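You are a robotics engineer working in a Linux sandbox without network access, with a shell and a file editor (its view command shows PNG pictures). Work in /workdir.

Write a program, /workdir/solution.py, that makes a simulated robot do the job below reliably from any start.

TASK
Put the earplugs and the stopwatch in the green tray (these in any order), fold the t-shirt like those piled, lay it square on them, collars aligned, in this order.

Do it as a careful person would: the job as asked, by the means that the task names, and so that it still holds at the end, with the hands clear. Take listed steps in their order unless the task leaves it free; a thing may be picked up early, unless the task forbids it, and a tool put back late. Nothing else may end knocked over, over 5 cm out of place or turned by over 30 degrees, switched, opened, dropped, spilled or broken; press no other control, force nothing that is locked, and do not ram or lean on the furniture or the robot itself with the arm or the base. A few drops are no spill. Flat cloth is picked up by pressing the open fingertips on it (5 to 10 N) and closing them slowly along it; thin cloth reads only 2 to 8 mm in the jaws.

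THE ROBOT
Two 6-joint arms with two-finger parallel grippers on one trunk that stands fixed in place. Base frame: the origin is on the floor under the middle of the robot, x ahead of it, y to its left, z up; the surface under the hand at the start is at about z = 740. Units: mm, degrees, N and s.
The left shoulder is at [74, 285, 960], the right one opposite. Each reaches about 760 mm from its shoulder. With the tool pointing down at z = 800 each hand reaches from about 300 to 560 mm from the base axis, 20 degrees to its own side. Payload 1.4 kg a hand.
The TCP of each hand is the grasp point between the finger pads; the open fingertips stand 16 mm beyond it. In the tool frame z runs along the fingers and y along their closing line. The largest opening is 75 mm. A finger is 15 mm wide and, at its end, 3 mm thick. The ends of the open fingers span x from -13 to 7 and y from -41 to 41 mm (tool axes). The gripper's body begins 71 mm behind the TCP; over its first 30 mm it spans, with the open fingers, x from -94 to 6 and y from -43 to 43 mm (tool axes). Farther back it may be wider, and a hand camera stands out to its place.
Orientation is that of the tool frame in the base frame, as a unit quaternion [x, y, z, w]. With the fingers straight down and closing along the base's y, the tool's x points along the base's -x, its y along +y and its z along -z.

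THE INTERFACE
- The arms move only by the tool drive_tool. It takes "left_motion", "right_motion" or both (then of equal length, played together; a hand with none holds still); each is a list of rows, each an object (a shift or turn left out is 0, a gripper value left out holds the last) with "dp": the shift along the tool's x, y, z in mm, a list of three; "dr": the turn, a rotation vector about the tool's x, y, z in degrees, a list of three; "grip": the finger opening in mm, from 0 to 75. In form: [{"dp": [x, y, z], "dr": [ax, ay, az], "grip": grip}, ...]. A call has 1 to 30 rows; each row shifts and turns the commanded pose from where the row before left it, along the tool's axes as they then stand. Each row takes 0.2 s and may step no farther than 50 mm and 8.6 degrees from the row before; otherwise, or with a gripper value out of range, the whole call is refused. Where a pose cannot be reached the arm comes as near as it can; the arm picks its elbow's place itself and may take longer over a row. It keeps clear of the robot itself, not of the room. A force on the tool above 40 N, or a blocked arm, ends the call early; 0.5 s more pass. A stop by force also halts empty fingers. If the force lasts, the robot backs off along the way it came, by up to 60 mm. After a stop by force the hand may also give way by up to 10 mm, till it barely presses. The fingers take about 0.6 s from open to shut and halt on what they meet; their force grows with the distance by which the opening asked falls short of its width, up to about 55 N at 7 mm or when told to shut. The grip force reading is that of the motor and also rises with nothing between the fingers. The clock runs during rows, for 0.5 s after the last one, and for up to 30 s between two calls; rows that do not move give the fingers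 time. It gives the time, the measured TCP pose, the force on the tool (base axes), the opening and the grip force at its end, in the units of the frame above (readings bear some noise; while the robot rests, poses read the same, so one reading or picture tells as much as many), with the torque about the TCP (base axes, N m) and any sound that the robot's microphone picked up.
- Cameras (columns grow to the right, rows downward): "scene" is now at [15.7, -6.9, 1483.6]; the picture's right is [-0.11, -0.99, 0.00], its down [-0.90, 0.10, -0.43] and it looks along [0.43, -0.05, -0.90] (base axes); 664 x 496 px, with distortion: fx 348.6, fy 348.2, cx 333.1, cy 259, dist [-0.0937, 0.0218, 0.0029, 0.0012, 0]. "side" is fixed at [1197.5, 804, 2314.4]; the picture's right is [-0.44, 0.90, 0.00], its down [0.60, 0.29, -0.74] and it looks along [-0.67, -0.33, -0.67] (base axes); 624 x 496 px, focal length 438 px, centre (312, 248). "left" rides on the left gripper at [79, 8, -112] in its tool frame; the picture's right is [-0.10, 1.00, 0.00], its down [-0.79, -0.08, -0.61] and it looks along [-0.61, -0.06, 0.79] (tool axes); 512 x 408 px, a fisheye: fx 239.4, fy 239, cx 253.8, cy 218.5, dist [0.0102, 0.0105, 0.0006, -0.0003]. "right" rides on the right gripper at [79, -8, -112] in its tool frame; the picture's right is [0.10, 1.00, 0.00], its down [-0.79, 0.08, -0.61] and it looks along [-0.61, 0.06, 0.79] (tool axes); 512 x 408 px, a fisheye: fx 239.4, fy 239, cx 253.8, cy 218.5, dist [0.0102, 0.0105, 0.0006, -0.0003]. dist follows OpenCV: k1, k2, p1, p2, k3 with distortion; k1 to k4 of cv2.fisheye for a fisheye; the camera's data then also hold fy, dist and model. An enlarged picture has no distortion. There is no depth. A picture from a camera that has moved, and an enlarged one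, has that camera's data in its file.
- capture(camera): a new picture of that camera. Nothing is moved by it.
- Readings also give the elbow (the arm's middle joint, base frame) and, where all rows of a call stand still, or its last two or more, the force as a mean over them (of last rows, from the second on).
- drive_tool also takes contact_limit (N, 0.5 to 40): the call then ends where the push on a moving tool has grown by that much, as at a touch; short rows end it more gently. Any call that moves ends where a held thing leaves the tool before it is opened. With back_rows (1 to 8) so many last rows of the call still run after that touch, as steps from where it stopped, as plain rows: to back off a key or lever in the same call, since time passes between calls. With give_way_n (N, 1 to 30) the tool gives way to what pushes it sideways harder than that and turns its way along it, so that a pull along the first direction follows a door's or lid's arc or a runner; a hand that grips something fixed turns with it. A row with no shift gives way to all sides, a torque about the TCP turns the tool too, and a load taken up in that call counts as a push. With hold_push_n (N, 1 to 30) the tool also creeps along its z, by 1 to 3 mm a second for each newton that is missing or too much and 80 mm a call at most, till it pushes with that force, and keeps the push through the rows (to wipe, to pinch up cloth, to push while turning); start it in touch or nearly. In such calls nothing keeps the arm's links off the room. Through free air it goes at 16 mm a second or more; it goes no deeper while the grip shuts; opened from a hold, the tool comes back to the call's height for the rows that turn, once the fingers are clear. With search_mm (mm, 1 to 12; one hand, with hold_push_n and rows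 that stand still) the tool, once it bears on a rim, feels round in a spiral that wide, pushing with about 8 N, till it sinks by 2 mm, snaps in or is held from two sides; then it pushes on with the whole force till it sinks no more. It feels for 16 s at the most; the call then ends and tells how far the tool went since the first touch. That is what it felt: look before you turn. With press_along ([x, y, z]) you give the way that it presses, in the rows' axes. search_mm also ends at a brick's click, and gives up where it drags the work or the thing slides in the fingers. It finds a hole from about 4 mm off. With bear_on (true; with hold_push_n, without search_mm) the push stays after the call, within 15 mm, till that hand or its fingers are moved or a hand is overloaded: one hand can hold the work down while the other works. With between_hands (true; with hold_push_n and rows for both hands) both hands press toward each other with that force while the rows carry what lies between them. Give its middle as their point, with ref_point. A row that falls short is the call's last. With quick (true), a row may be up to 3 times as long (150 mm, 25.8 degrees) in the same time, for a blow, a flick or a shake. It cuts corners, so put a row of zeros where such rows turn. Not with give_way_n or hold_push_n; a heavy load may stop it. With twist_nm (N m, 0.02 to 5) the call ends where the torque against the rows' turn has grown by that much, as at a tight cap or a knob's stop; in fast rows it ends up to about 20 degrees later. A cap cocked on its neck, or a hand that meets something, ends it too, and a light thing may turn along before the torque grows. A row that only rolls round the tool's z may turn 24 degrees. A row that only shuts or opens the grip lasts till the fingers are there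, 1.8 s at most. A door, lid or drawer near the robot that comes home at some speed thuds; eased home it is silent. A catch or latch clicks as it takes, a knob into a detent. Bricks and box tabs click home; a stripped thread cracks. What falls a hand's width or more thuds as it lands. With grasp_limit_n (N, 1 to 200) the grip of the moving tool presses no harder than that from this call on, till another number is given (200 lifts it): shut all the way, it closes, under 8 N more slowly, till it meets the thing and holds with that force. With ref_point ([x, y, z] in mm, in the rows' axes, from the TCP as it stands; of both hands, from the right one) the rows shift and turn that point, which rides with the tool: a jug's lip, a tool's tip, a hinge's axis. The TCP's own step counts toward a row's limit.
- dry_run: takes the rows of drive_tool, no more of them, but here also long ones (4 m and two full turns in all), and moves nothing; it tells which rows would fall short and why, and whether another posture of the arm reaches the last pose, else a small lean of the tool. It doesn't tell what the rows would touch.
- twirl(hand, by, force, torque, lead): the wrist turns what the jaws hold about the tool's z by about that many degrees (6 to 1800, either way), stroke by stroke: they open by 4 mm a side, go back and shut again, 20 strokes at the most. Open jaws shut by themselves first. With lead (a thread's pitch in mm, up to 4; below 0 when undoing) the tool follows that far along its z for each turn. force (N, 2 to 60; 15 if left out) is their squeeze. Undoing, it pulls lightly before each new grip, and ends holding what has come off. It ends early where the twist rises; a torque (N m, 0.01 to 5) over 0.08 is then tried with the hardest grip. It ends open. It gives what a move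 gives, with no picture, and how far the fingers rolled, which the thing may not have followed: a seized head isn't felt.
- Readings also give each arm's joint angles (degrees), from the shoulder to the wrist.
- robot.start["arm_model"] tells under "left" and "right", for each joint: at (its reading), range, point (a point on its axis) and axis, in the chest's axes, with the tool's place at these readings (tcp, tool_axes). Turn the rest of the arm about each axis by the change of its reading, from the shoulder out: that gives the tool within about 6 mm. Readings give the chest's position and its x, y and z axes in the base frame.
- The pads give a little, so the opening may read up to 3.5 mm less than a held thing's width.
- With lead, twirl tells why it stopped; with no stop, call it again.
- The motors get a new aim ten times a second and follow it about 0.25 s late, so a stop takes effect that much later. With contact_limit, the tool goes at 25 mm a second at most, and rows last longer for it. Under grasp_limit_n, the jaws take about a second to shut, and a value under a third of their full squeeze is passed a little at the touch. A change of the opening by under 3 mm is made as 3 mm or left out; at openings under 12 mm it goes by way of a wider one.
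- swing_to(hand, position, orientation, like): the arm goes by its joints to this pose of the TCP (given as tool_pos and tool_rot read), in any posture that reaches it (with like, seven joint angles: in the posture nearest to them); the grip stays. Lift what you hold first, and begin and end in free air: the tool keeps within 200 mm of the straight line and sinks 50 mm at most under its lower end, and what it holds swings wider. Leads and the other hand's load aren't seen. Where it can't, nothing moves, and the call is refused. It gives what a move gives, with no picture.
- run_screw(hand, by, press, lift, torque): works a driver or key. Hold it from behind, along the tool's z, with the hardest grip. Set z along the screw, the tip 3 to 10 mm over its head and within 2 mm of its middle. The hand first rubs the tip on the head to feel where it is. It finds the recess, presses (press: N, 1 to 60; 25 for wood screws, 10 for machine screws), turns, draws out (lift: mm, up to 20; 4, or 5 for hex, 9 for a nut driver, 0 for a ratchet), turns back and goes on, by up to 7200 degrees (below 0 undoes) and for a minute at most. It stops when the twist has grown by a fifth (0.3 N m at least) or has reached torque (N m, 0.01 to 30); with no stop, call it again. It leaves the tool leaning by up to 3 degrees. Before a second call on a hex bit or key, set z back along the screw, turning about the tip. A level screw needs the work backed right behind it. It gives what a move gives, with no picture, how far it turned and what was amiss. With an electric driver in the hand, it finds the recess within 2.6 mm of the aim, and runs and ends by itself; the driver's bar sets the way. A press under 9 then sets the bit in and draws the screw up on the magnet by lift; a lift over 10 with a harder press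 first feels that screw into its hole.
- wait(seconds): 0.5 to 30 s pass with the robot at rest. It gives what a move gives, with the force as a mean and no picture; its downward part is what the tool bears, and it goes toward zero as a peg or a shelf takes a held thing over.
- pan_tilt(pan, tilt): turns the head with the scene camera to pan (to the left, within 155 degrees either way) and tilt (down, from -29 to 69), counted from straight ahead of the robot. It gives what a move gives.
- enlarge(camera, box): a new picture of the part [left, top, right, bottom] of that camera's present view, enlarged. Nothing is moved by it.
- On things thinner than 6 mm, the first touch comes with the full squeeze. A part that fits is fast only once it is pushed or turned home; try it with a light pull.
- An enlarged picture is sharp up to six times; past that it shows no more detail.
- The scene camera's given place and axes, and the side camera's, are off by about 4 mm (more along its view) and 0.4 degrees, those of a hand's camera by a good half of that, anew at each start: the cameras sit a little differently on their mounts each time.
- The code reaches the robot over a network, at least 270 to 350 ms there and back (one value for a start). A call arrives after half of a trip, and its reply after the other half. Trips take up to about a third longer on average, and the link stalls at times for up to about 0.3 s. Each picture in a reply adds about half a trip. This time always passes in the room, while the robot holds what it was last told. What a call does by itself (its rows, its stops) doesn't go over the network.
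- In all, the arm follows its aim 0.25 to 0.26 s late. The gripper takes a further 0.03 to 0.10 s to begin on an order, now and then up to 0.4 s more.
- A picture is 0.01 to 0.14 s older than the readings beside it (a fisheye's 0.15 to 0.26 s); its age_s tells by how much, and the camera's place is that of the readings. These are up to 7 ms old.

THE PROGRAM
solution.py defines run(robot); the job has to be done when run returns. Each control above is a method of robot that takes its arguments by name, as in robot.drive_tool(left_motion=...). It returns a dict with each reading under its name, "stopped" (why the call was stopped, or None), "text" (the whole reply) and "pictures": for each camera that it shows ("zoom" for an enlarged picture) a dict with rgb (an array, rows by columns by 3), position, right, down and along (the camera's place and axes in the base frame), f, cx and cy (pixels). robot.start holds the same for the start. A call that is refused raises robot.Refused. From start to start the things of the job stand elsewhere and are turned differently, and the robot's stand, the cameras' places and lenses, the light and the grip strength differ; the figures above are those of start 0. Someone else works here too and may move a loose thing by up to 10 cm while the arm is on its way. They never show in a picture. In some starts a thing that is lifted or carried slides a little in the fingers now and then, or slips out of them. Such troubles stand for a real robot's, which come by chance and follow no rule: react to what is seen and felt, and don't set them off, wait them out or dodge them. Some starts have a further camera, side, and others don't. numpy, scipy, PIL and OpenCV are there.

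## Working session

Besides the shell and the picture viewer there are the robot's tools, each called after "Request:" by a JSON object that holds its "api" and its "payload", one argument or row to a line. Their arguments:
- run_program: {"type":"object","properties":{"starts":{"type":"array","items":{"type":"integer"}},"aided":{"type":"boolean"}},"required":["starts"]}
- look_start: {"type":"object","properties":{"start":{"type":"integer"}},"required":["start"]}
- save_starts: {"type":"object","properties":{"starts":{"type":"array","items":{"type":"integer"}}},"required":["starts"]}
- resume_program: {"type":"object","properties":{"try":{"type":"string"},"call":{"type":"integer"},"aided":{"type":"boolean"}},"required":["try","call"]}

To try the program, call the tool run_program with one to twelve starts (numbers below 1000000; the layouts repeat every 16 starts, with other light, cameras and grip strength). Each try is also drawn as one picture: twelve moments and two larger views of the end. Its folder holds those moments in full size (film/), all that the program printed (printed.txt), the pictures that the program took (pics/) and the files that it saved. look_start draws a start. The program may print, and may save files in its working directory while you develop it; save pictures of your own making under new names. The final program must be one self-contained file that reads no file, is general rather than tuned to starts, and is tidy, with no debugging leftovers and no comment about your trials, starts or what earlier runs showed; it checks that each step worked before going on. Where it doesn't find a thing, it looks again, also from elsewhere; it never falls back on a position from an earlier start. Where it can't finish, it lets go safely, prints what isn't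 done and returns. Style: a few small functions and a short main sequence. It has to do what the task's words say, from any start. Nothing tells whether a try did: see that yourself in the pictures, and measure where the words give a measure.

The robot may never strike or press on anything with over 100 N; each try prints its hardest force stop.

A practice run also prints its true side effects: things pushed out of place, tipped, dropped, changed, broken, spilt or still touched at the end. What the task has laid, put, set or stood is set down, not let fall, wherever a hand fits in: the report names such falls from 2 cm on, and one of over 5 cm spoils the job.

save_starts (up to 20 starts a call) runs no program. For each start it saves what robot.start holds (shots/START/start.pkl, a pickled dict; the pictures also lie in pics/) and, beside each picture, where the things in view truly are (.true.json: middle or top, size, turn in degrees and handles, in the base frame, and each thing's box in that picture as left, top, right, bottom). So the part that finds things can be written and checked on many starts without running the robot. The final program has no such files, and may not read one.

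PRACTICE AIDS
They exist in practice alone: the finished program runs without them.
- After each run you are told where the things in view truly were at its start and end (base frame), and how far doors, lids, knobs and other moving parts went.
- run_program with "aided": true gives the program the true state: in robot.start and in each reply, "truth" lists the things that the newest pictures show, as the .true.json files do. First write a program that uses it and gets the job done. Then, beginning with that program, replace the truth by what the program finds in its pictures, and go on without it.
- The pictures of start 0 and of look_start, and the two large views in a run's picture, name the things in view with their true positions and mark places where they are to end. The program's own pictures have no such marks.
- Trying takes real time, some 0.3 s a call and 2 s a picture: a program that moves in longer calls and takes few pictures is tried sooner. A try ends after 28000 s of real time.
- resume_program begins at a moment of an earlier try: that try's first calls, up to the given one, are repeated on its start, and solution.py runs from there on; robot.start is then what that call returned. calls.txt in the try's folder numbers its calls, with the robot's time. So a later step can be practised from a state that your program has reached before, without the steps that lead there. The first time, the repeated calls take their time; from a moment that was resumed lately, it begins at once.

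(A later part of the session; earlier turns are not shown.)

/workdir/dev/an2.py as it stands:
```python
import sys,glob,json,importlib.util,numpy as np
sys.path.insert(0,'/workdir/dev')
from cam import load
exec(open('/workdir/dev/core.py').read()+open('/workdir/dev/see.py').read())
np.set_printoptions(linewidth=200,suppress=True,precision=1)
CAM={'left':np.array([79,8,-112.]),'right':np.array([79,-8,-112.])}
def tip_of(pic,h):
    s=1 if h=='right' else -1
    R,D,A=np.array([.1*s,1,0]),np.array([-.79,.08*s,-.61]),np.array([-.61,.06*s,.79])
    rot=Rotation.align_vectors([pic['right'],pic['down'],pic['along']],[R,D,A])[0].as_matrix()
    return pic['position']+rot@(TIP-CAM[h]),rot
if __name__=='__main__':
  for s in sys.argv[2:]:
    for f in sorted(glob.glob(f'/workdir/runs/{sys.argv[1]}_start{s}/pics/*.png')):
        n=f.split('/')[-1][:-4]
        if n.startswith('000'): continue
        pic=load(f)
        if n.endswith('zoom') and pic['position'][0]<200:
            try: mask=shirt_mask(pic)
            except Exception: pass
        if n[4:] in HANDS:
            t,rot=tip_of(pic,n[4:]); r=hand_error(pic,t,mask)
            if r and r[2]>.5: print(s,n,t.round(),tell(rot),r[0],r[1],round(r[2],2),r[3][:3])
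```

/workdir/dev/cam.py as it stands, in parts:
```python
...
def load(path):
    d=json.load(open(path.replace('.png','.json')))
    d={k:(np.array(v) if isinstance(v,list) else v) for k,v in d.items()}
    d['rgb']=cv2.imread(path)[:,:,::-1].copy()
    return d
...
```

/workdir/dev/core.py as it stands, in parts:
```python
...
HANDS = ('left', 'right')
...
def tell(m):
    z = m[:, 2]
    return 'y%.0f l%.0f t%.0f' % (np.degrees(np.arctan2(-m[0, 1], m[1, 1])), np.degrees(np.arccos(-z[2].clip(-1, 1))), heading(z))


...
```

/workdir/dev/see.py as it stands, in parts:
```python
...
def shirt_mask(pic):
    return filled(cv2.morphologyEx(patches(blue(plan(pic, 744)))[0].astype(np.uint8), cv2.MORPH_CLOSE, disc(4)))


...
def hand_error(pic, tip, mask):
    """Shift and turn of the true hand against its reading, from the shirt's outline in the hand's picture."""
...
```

View /workdir/view/b.png

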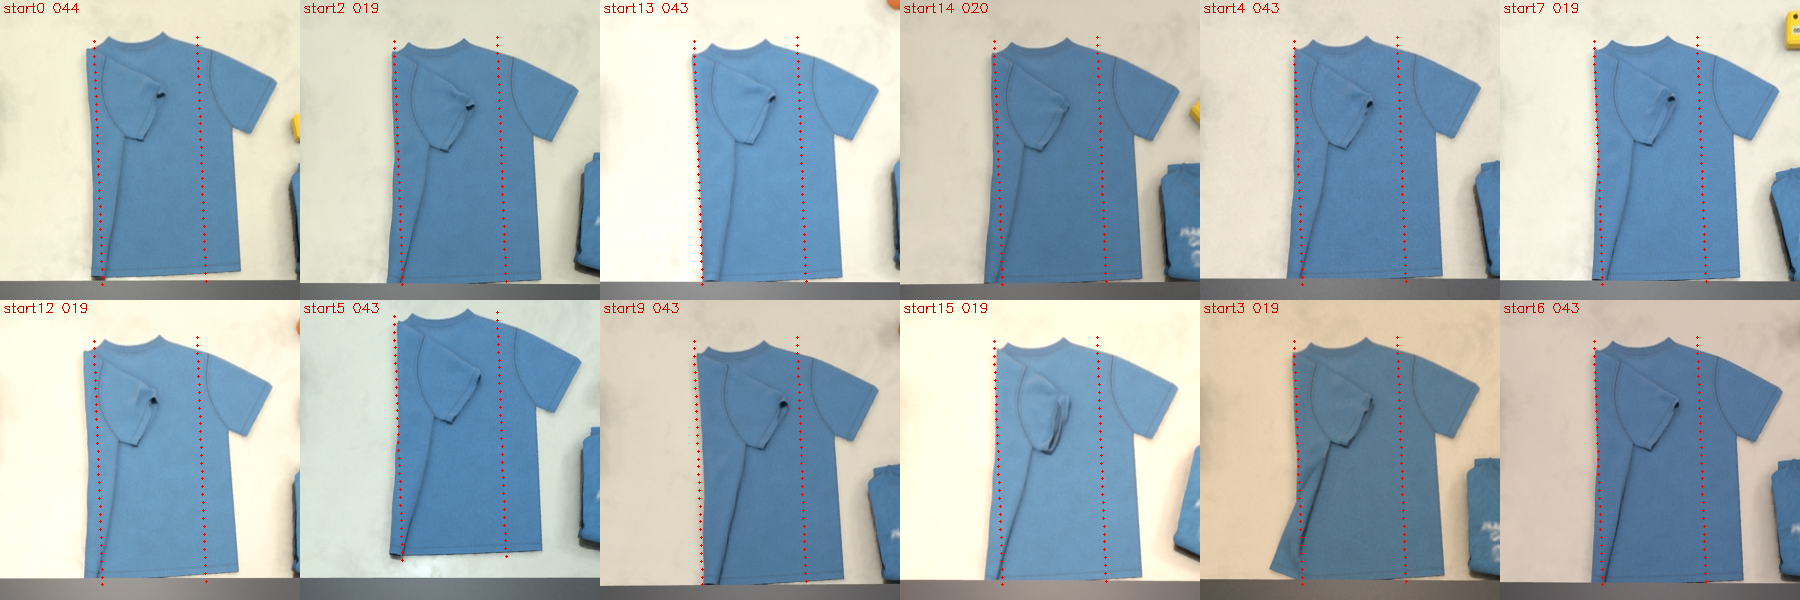

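View /workdir/view/c.png

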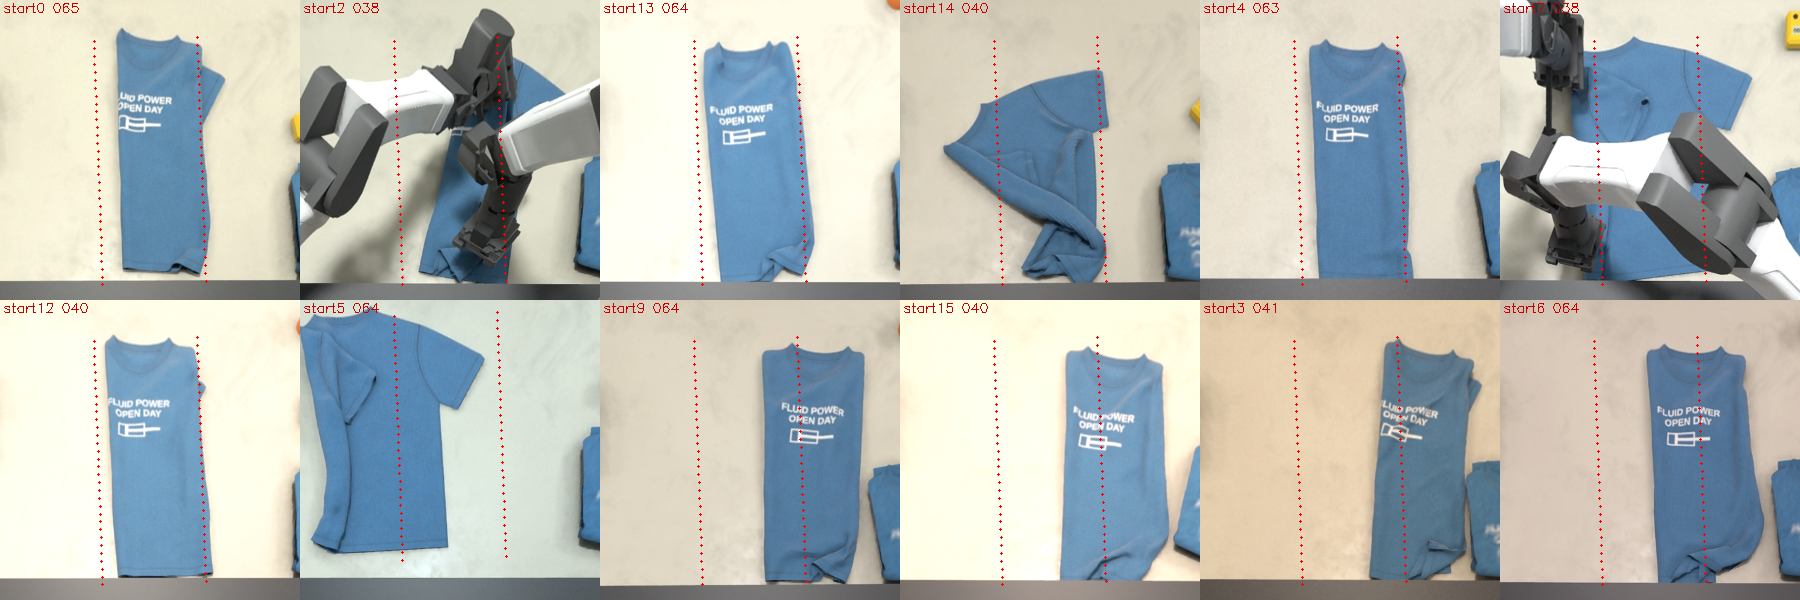

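View /workdir/view/a.png

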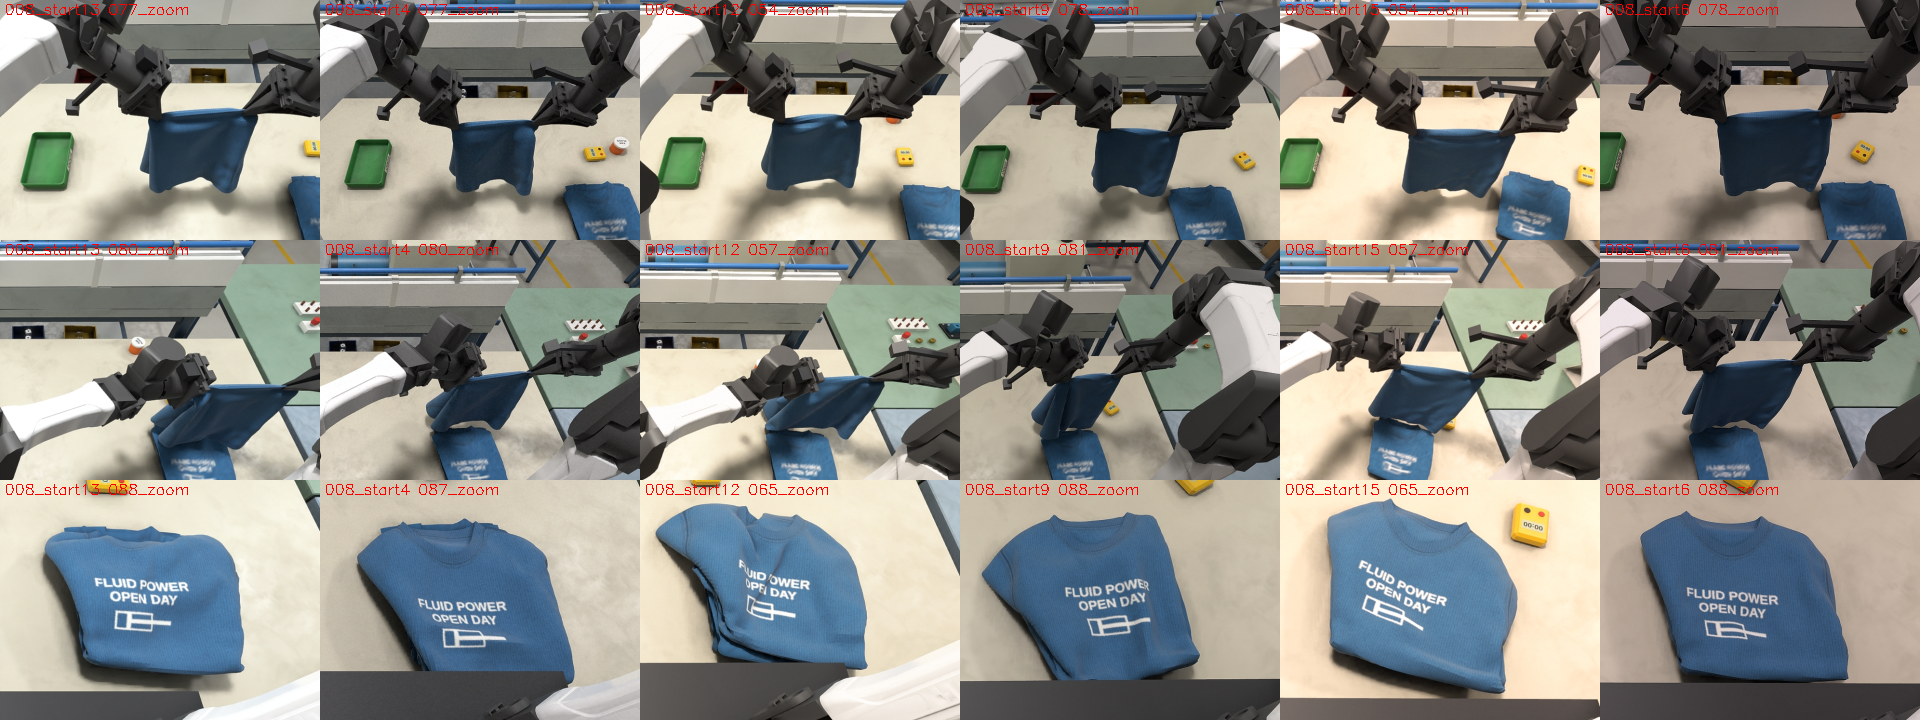

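```bash
cd /workdir/dev; cat > an3.py <<'E'
from an2 import *
import pickle
out={}
for s in (0,4,5,9,6,13):
    fs=sorted(glob.glob(f'/workdir/runs/008_start{s}/pics/*.png')); nz=0; rec=[]
    for f in fs:
        n=f.split('/')[-1][:-4]
        if n.startswith('000'): continue
        if n.endswith('zoom'):
            nz+=1
            if nz<=2: mask=shirt_mask(load(f))
        if n[4:] in HANDS and nz<=2:
            pic=load(f); t,rot=tip_of(pic,n[4:]); r=hand_error(pic,t,mask)
            if r and r[2]>.5 and (t[2]>800 or t[2]<752):
                rec.append((n[4:],t,rot,r[0],r[3]))
                if s in(0,9,5): print(s,n,t.round(),tell(rot),r[0],r[1],round(r[2],2),r[3][:3])
    out[s]=rec
pickle.dump(out,open('/tmp/err.pkl','wb'))
E
python3 an3.py | cut -c1-130
```

```text
0 008_left [407.  35. 842.] y-1 l1 t-139 [-0.6  7.8  3.9  1.6  1.8  1.6] 512 0.95 [1.5 1.1 1.3]
0 011_left [557.  -7. 840.] y-30 l27 t-32 [-3.7  4.6 -2.9  1.6  2.5  2.2] 457 0.98 [3.7 2.1 2. ]
0 020_right [ 415. -159.  841.] y1 l1 t49 [ 0.7 -1.4  5.2 -1.1  1.1 -0.2] 566 0.95 [1.4 1.  0.9]
0 023_right [ 557. -125.  839.] y29 l20 t28 [ 2.6  0.1 -0.5 -0.9  2.3 -0.2] 463 0.97 [2.8 1.8 1.6]
0 025_right [627.  56. 851.] y45 l57 t44 [ 3.6 -4.5 -9.3 -0.8  1.3 -0.8] 374 0.99 [3.2 1.8 1.5]
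0 032_left [533. 190. 840.] y29 l11 t29 [-2.9  2.5  0.9 -0.3  2.4  1.3] 380 1.0 [1.8 1.2 1.6]
0 037_left [541. 191. 744.] y30 l15 t25 [-2.4  3.4  1.9 -1.7  2.6  1.9] 411 0.89 [0.4 0.5 0.8]
0 047_left [565.  54. 835.] y1 l33 t1 [-4.1  6.3  0.7  1.2  2.8  2.3] 244 0.93 [5.2 3.2 3.5]
0 048_right [267.  46. 841.] y173 l2 t155 [  7.8 -14.1   2.1  -2.5   0.7  -0.5] 340 1.0 [2.2 1.5 3.3]
5 007_left [461.  85. 835.] y-1 l1 t146 [ -5.2 -10.3   7.1  -2.4  -6.   -1.1] 595 0.91 [1.3 0.8 0.8]
5 010_left [612.  46. 838.] y-29 l32 t-27 [-4.4 -8.4 14.7 -1.9 -5.4 -0.6] 452 0.95 [3.6 1.6 1.5]
5 019_right [ 464. -112.  836.] y1 l1 t83 [ 2.5  3.2  8.4  1.3  0.7 -3.3] 623 0.93 [1.3 0.9 0.9]
5 022_right [612. -75. 841.] y29 l30 t27 [ 2.9  2.5  2.9  2.5  1.9 -2.2] 509 0.97 [3.5 1.8 1.7]
5 024_right [683. 101. 844.] y43 l68 t42 [-0.1 -2.2 -6.   1.7  2.1 -0.8] 362 0.93 [3.7 2.7 1.1]
5 027_right [521. -16. 818.] y89 l49 t90 [ 5.5 -5.3  4.3  1.8  2.8 -3.2] 167 0.71 [5.2 5.2 2.5]
5 031_left [584. 236. 835.] y29 l25 t29 [-4.3 -7.2 17.  -0.  -4.4  0.9] 356 0.72 [1.5 1.6 2.2]
5 036_left [603. 244. 734.] y29 l24 t30 [-0.5 -5.3  2.7  0.4  1.9  0.1] 186 0.52 [1.  1.8 4.1]
5 047_right [306.  97. 842.] y173 l10 t39 [  3.6 -12.4  -0.9  -0.9   1.9  -2.8] 395 0.99 [2.5 1.4 2.8]
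5 053_right [302. 108. 748.] y176 l8 t3 [  5.6 -17.9  -1.9  -1.5  -0.4  -2.4] 262 0.92 [1.8 0.5 3. ]
9 007_left [407. 177. 842.] y-1 l1 t-43 [ -7.3 -13.2   3.5  -0.5  -7.5  -0.4] 637 0.93 [1.2 0.7 0.6]
9 010_left [547. 142. 839.] y-29 l20 t-28 [ -4.  -14.6   7.   -1.2  -6.3  -0. ] 472 0.94 [3.3 1.6 1.7]
9 012_left [620. -40. 852.] y-45 l56 t-44 [  3.9 -12.8  14.8  -3.5  -1.6  -2.2] 351 0.87 [4.5 3.  1.7]
9 019_right [403. -17. 840.] y1 l1 t83 [ -2.4 -13.1  -1.6  -2.    2.2   3.3] 575 0.97 [1.5 1.3 1.4]
9 022_right [547.  21. 838.] y30 l27 t33 [-2.7 -6.  -8.1 -3.3  2.5  2.4] 393 0.98 [3.8 2.4 2.1]
9 024_right [615. 196. 836.] y44 l69 t45 [-0.4 -0.6 -2.4 -0.2  3.8  1.5] 113 0.92 [6.2 3.9 3.6]
9 031_left [518. 337. 839.] y30 l5 t25 [-7.  -1.3  5.9  1.2 -5.1 -0.5] 386 0.97 [1.6 1.2 1.6]
9 036_left [534. 341. 740.] y31 l4 t44 [-7.9 -3.4  4.5  1.  -5.9 -0.7] 430 0.86 [0.4 0.4 0.8]
9 046_left [574. 180. 837.] y1 l21 t1 [-0.2 -9.3 10.1 -0.5 -4.4  0.1] 299 0.86 [4.3 2.2 3.2]
9 047_right [248. 170. 841.] y-30 l19 t121 [  0.6 -21.1  -3.6  -2.    0.2   3.3] 204 0.94 [4.2 2.4 4.1]
9 053_right [251. 194. 745.] y-37 l15 t139 [ 0.3 -4.   8.4 -1.8  1.4  0.8] 190 0.78 [6.1 6.  3.2]
```

```bash
cd /workdir; ls; ls dev; wc -l dev/*.py; cat dev/core.py
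```

```text
dev
pics
runs
shots
solution.py
start0
view
_t.py
an1.py
an2.py
an3.py
calib.py
calib2.py
calib3.py
calib4.py
calib5.py
calib6.py
cam.py
comp.py
core.py
core0.py
core1.py
core2.py
e1.py
e2.py
e3.py
e4.py
e5.py
e7.py
fake.py
fake2.py
kin.py
lib.py
mont.py
see.py
see1.py
t1.py
table.py
tops.py
   334 dev/_t.py
    13 dev/an1.py
    23 dev/an2.py
    18 dev/an3.py
    45 dev/calib.py
    20 dev/calib2.py
    29 dev/calib3.py
    32 dev/calib4.py
    28 dev/calib5.py
    30 dev/calib6.py
    32 dev/cam.py
    18 dev/comp.py
   296 dev/core.py
    85 dev/core0.py
   187 dev/core1.py
   275 dev/core2.py
    48 dev/e1.py
    73 dev/e2.py
    70 dev/e3.py
    69 dev/e4.py
   199 dev/e5.py
   207 dev/e7.py
    35 dev/fake.py
    22 dev/fake2.py
    46 dev/kin.py
   185 dev/lib.py
    14 dev/mont.py
    71 dev/see.py
    64 dev/see1.py
    22 dev/t1.py
    19 dev/table.py
    28 dev/tops.py
  2637 total
import time, json
import numpy as np
import cv2
from scipy.spatial.transform import Rotation

HANDS = ('left', 'right')
BASE = {'left': np.array([60., 300., 960.]), 'right': np.array([60., -300., 960.])}
X, Y, UP = np.eye(3)
TIP = np.array([-3., 0., 16.])
WRIST = TIP + [44., 0., 166.3]
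LOW = np.array([-140., -88., -90., -72., -86., -116.])
HIGH = np.array([140., 118., 159., 99.5, 86., 116.])
TABLE = 740.
CLOTH = 742.
STIFF = np.array([80., 80., 80., 10., 10., 10.])
PLAY = np.array([.45, 1.2, .9, 1.1, .8, .8])
OBSTACLES = []


def unit(deg):
    a = np.radians(deg)
    return np.stack([np.cos(a), np.sin(a), 0 * a], -1)


def heading(d):
    return np.degrees(np.arctan2(d[..., 1], d[..., 0]))


def turn(axis, deg=1.):
    return Rotation.from_rotvec(axis * np.asarray(deg, float)[..., None], degrees=True).as_matrix()


def rotvec(m):
    return Rotation.from_matrix(m).as_rotvec(degrees=True)


def angle(a, b):
    return np.degrees(np.arccos(((a * b).sum((-2, -1)) / 2 - .5).clip(-1, 1)))


def between(a, b, share):
    return a @ turn(rotvec(a.T @ b), share)


def tool(yaw=0, lean=0):
    return turn(UP, yaw) @ turn(Y, 180 - lean)


def inverse(hand, tip, rot):
    m = rot.reshape(-1, 3, 3)
    w = tip - m @ WRIST - BASE[hand]
    out = unit(heading(w))
    x, z = m[:, :, 0], m[:, :, 2]
    pitch = np.arctan2(-z[:, 2], (z * out).sum(1))
    a, b = (w * out).sum(1) - 20 - 74 * np.cos(pitch), w[:, 2] + 74 * np.sin(pitch)
    span = np.hypot(a, b)
    bend = np.arccos(np.clip((span ** 2 - 264 ** 2 - 252.2 ** 2) / (2 * 264 * 252.2), -1, 1))
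    shoulder = np.arctan2(a, b) - np.arctan2(252.2 * np.sin(bend), 264 + 252.2 * np.cos(bend))
    x0 = -out * np.sin(pitch)[:, None] - UP * np.cos(pitch)[:, None]
    roll = np.arctan2((np.cross(z, x0) * x).sum(1), (x0 * x).sum(1))
    sway = np.arcsin((z * np.cross(UP, out)).sum(1).clip(-1, 1))
    q = np.c_[heading(w), np.degrees(np.c_[shoulder, bend, np.pi / 2 + pitch - shoulder - bend, sway, roll])]
    return q, np.minimum(np.minimum(q - LOW, HIGH - q).min(1), (516 - span) * .4)


def solve(hand, tip, rot):
    return inverse(hand, np.asarray(tip, float), rot)[0][0]


def forward(hand, q):
    q = np.atleast_2d(q)
    out = unit(q[:, 0])
    points = [BASE[hand] + 20 * out]
    for length, slope in zip((264, 252.2, 74), np.radians(np.cumsum(q[:, 1:4], 1)).T):
        points.append(points[-1] + length * (out * np.sin(slope)[:, None] + UP * np.cos(slope)[:, None]))
    rot = turn(UP, q[:, 0]) @ turn(Y, q[:, 1:4].sum(1)) @ turn(X, -q[:, 4]) @ turn(UP, q[:, 5])
    return points[-1] + rot @ WRIST, rot, np.stack(points, 1)


def hull(opening):
    g = opening / 2
    rings = [(16, -13, 7, g + 3.5), (-10, -34, 7, g + 8.5), (-37, -55, 7, g + 12.5), (-59, -94, 7, 62), (-85, -94, 7, 43), (-109, -90, 15, 32), (-174, -76, -12, 32)]
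    body = [(x, y, z) for z, near, far, half in rings for x in (near, far) for y in (-half, half)]
    camera = [(x, y, z) for x in (66, 98) for y in (-16, 16) for z in (-130, -98)]
    return np.array(body + camera + [(35, 0, -112)]) - TIP


def clearance(tip, rot, opening=45):
    """Least distance (mm) of the hand from the robot's plate, the table and known things."""
    x, y, z = np.moveaxis(rot.reshape(-1, 3, 3) @ hull(opening).T + np.reshape(tip, (-1, 3, 1)), 1, 0)
    room = np.maximum(np.maximum(x - 164, np.abs(y) - 440), z - 867).min(1)
    x, y, z = x[:, 8:], y[:, 8:], z[:, 8:]
    room = np.minimum(room, z.min(1) - TABLE)
    for centre, half, top in OBSTACLES:
        room = np.minimum(room, np.maximum(np.maximum(np.abs(x - centre[0]) - half[0], np.abs(y - centre[1]) - half[1]), z - top).min(1))
    return room


def pick(hand, tip, rots, cost, margin=6, quiet=False, other=None, opening=45):
    q, room = inverse(hand, tip, rots)
    short = np.maximum(margin - room, 0) + np.maximum(6 - clearance(tip, rots, opening), 0)
    if other is not None:
        cost = cost + 3 * np.maximum(55 - apart(**{hand: q, HANDS[hand == 'left']: other}), 0)
    i = int(np.argmin(20 * short + cost))
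    if short[i] > 3 and not quiet:
        print('SHORT', hand, np.round(tip), round(short[i], 1))
    return rots[i]


def level(hand, tip, yaw, lean=0, twist=2., either=True, **kw):
    """Posture with both fingertips equally high and the elbow well bent, as near as can be to tool(yaw, lean)."""
    off, leans = (g.ravel() for g in np.meshgrid(np.arange(-180, 180, 4.), np.arange(-60, 61, 2.)))
    rots = tool(yaw + off, leans)
    q = inverse(hand, tip, rots)[0]
    off = np.abs((off + 90) % 180 - 90 if either else off)
    return pick(hand, tip, rots, np.hypot(twist * off, leans - lean) + .05 * np.abs(q[:, 5]) + 1.5 * np.maximum(55 - q[:, 2], 0), **kw)


_g = np.random.default_rng(0).normal(size=(2500, 3))
_g *= (120 * np.linspace(0, 1, len(_g)) ** .7 / np.linalg.norm(_g, axis=1))[:, None]
NEAR = [turn(_g), turn(_g[::5], .2), turn(_g[::5], .05)]


def near(hand, tip, like, **kw):
    """Posture that reaches tip and is least turned from like."""
    best = like
    for i, turns in enumerate(NEAR):
        rots = turns @ best
        best = pick(hand, tip, rots, angle(rots, like), quiet=i < 2, **kw)
    return best


def tell(m):
    z = m[:, 2]
    return 'y%.0f l%.0f t%.0f' % (np.degrees(np.arctan2(-m[0, 1], m[1, 1])), np.degrees(np.arccos(-z[2].clip(-1, 1))), heading(z))


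def jacobian(hand, q):
    tips = forward(hand, q + np.r_[np.zeros((1, 6)), np.eye(6) * .01])[0]
    return (tips[1:] - tips[0]).T / np.radians(.01) / 1000


def pressing(hand, q, force):
    """Joint aim with which the soft arm presses down at q with this force."""
    return q + np.degrees(-force * jacobian(hand, q)[2] / STIFF)


PARK = {'left': (np.array([250., 550, 930]), tool(50)), 'right': (np.array([220., -620, 930]), tool(-60))}
LOG = []


class Arms:
    def __init__(self, robot):
        self.robot, self.last = robot, robot.start
        self.aim = {h: solve(h, *self.pose(h)) for h in HANDS}

    def pose(self, h):
        rot = Rotation.from_quat(self.last[h + '_tool_rot']).as_matrix()
        return self.last[h + '_tool_pos'] + rot @ TIP, rot

    def goal(self, h):
        tip, rot, _ = forward(h, self.aim[h])
        return tip[0], rot[0]

    def joints(self, h):
        return solve(h, *self.pose(h))

    def steered(self, h, q):
        """Joint aim that brings the sticky joints from where they are to q."""
        now = self.joints(h)
        lag, way = self.aim[h] - now, np.sign(q - now)
        return np.where(np.abs(q - now) < .1, self.aim[h], q + np.where(way * lag > .5 * PLAY, lag, way * PLAY))

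    def travel(self, goals, **more):
        """Moves the hands to their joint aims in the order that keeps the arms farthest apart."""
        def room(order):
            at, least = dict(self.aim), 70
            for step in order:
                least = min(least, apart(**{h: np.linspace(at[h], step.get(h, at[h]), 12) for h in HANDS}).min())
                at.update(step)
            return least
        singly = [{h: q} for h, q in goals.items()]
        order = max([goals], singly, singly[::-1], key=room)
        if room(order) < 50: print('travel', round(room(order)), end=' ')
        return self.go(*[{**step, **more} for step in order], {'rows': 1}, tag='travel')

    def gap(self, h):
        return self.last[h + '_finger_gap']

    def swing(self, h, tip, rot):
        self.last = self.robot.swing_to(hand=h, position=(tip - rot @ TIP).tolist(), orientation=Rotation.from_matrix(rot).as_quat().tolist())
        self.aim[h] = solve(h, tip, rot)

    def go(self, *stations, tag='', **options):
        """Each station maps hands to joint aims; it may also hold 'grip', 'step' (mm a row) and 'rows'."""
        hands = [h for h in HANDS if any(h in s for s in stations)]
        rows = {h: [] for h in hands}
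        before = dict(self.aim)
        for s in stations:
            n = s.get('rows', 1)
            for h in hands:
                tips, rots, _ = forward(h, np.linspace(self.aim[h], s.get(h, self.aim[h]), 9))
                shift = np.linalg.norm(np.diff(tips, axis=0), axis=1).max() / s.get('step', 44)
                n = max(n, int(np.ceil(8 * max(shift, angle(rots[:-1], rots[1:]).max() / 8.2))))
            for h in hands:
                tips, rots, _ = forward(h, np.linspace(self.aim[h], s.get(h, self.aim[h]), n + 1))
                tcp = tips - rots @ TIP
                new = [{'dp': (r0.T @ dp).tolist(), 'dr': rotvec(r0.T @ r1).tolist()} for dp, r0, r1 in zip(np.diff(tcp, axis=0), rots, rots[1:])]
                if 'grip' in s and h in s:
                    new[0]['grip'] = float(s['grip'])
                rows[h] += new
                before[h], self.aim[h] = self.aim[h], s.get(h, self.aim[h])
        ok = True
        for k in range(0, len(rows[hands[0]]), 30):
            self.last = self.robot.drive_tool(**{h + '_motion': rows[h][k:k + 30] for h in hands}, **options)
            if self.last['stopped'] or 'out of reach' in self.last['text']:
                print('STOP', tag, self.last['stopped'], [l[-150:] for l in self.last['text'].split('\n') if 'out of reach' in l])
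                self.aim.update({h: solve(h, *self.pose(h)) for h in hands})
                ok = False
                break
        for h in hands:
            LOG.append(dict(tag=tag, h=h, t=self.last['time_s'], wall=time.time(), aim=self.aim[h].tolist(), before=before[h].tolist(), q=solve(h, *self.pose(h)).tolist(), F=self.last[h + '_force'], T=self.last[h + '_torque'], gap=self.gap(h), ok=ok))
        json.dump(LOG, open('log.json', 'w'))
        return ok


def project(pic, points):
    d = np.asarray(points, float) - pic['position']
    x, y, z = d @ pic['right'], d @ pic['down'], d @ pic['along']
    k = pic.get('dist')
    if pic.get('model') == 'fisheye':
        r = np.hypot(x, y) + 1e-9
        t = np.arctan2(r, z)
        s = t * (1 + k[0] * t ** 2 + k[1] * t ** 4 + k[2] * t ** 6 + k[3] * t ** 8) / r
        u, v = x * s, y * s
    else:
        u, v = x / z, y / z
        if k is not None:
            r2 = u * u + v * v
            s = 1 + k[0] * r2 + k[1] * r2 ** 2 + k[4] * r2 ** 3
            u, v = u * s + 2 * k[2] * u * v + k[3] * (r2 + 2 * u * u), v * s + k[2] * (r2 + 2 * v * v) + 2 * k[3] * u * v
    return np.stack([pic['f'] * u + pic['cx'], pic.get('fy', pic['f']) * v + pic['cy']], -1)


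def zoom(robot, pic, name, lo, hi):
    pts = np.array([[x, y, z] for x in (lo[0], hi[0]) for y in (lo[1], hi[1]) for z in (lo[2], hi[2])])
    uv = project(pic, pts); h, w = pic['rgb'].shape[:2]
    a = np.clip(uv.min(0), 0, [w, h]); b = np.clip(uv.max(0), 0, [w, h])
    return robot.enlarge(camera=name, box=[int(a[0]), int(a[1]), int(b[0]), int(b[1])])['pictures']['zoom']


def plan_view(pic, z, centre, half, res=1.):
    """The picture laid on the level z: colours and base-frame xy of a square grid."""
    g = np.arange(-half, half, res)
    xy = np.stack(np.meshgrid(centre[0] - g, centre[1] - g, indexing='ij'), -1)
    uv = project(pic, np.dstack([xy, np.full(xy.shape[:2], z)])).astype(np.float32)
    return cv2.remap(cv2.GaussianBlur(pic['rgb'], (0, 0), .7), uv[..., 0], uv[..., 1], cv2.INTER_LINEAR).astype(np.float32), xy


def blue(rgb):
    r, g, b = np.moveaxis(rgb, -1, 0)
    return cv2.morphologyEx((((b - r) / (b + r + 12) > .2) & (b > g)).astype(np.uint8), cv2.MORPH_OPEN, np.ones((3, 3))) > 0


def extreme(points, direction, depth=2.5):
    d = points @ direction[:2]
    return points[d > d.max() - depth].mean(0)


def truth_of(r, name):
    things = r['truth']['things'] if isinstance(r['truth'], dict) else r['truth']
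    return sorted([t for t in things if t['name'] == name], key=lambda t: -t['centre'][2])[0]


def shirt_frame(r):
    c = np.array(truth_of(r, 'blue t-shirt')['own_corners'])
    o = (c[0] + c[1]) / 2
    v = (c[1] - c[0]) * [1, 1, 0]; v /= np.linalg.norm(v)
    u = np.cross(v, UP)
    return lambda a, b, z=0: o + u * a + v * b + UP * z


PANS = [-6.4, 8.4, -4.6, 3.4, -3.8, -7.3, 1.7, 8.2, 16.3, 11.7, 4.4, 1.9, -2.1, -4.3, -9.1, -2.3]


BALLS = np.array([(-44, 0, -130), (-44, 0, -90), (-70, 25, -70), (-70, -25, -70), (-15, 25, -70), (-15, -25, -70), (-15, 20, -25), (-15, -20, -25), (-3, 20, 5), (-3, -20, 5), (82, 0, -115), (40, 0, -113)]) - TIP
RADII = np.array([40] * 5 + [45] + [40] * 8 + [28] * 4 + [22, 22, 12, 12, 24, 10])


def apart(left, right):
    def balls(h, q):
        t, r, p = forward(h, q); f = np.linspace(0, 1, 6)[:-1, None]
        return np.concatenate([p[:, :1] + (p[:, 1:2] - p[:, :1]) * f, p[:, 1:2] + (p[:, 2:3] - p[:, 1:2]) * f, p[:, 2:], t[:, None] + BALLS @ r.transpose(0, 2, 1)], 1).astype(np.float32)
    a, b = balls('left', left), balls('right', right)
    d2 = (a * a).sum(-1)[:, :, None] + (b * b).sum(-1)[:, None] - 2 * a @ b.transpose(0, 2, 1)
    return (np.sqrt(d2.clip(0)) - RADII[:, None] - RADII).min((1, 2))
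```

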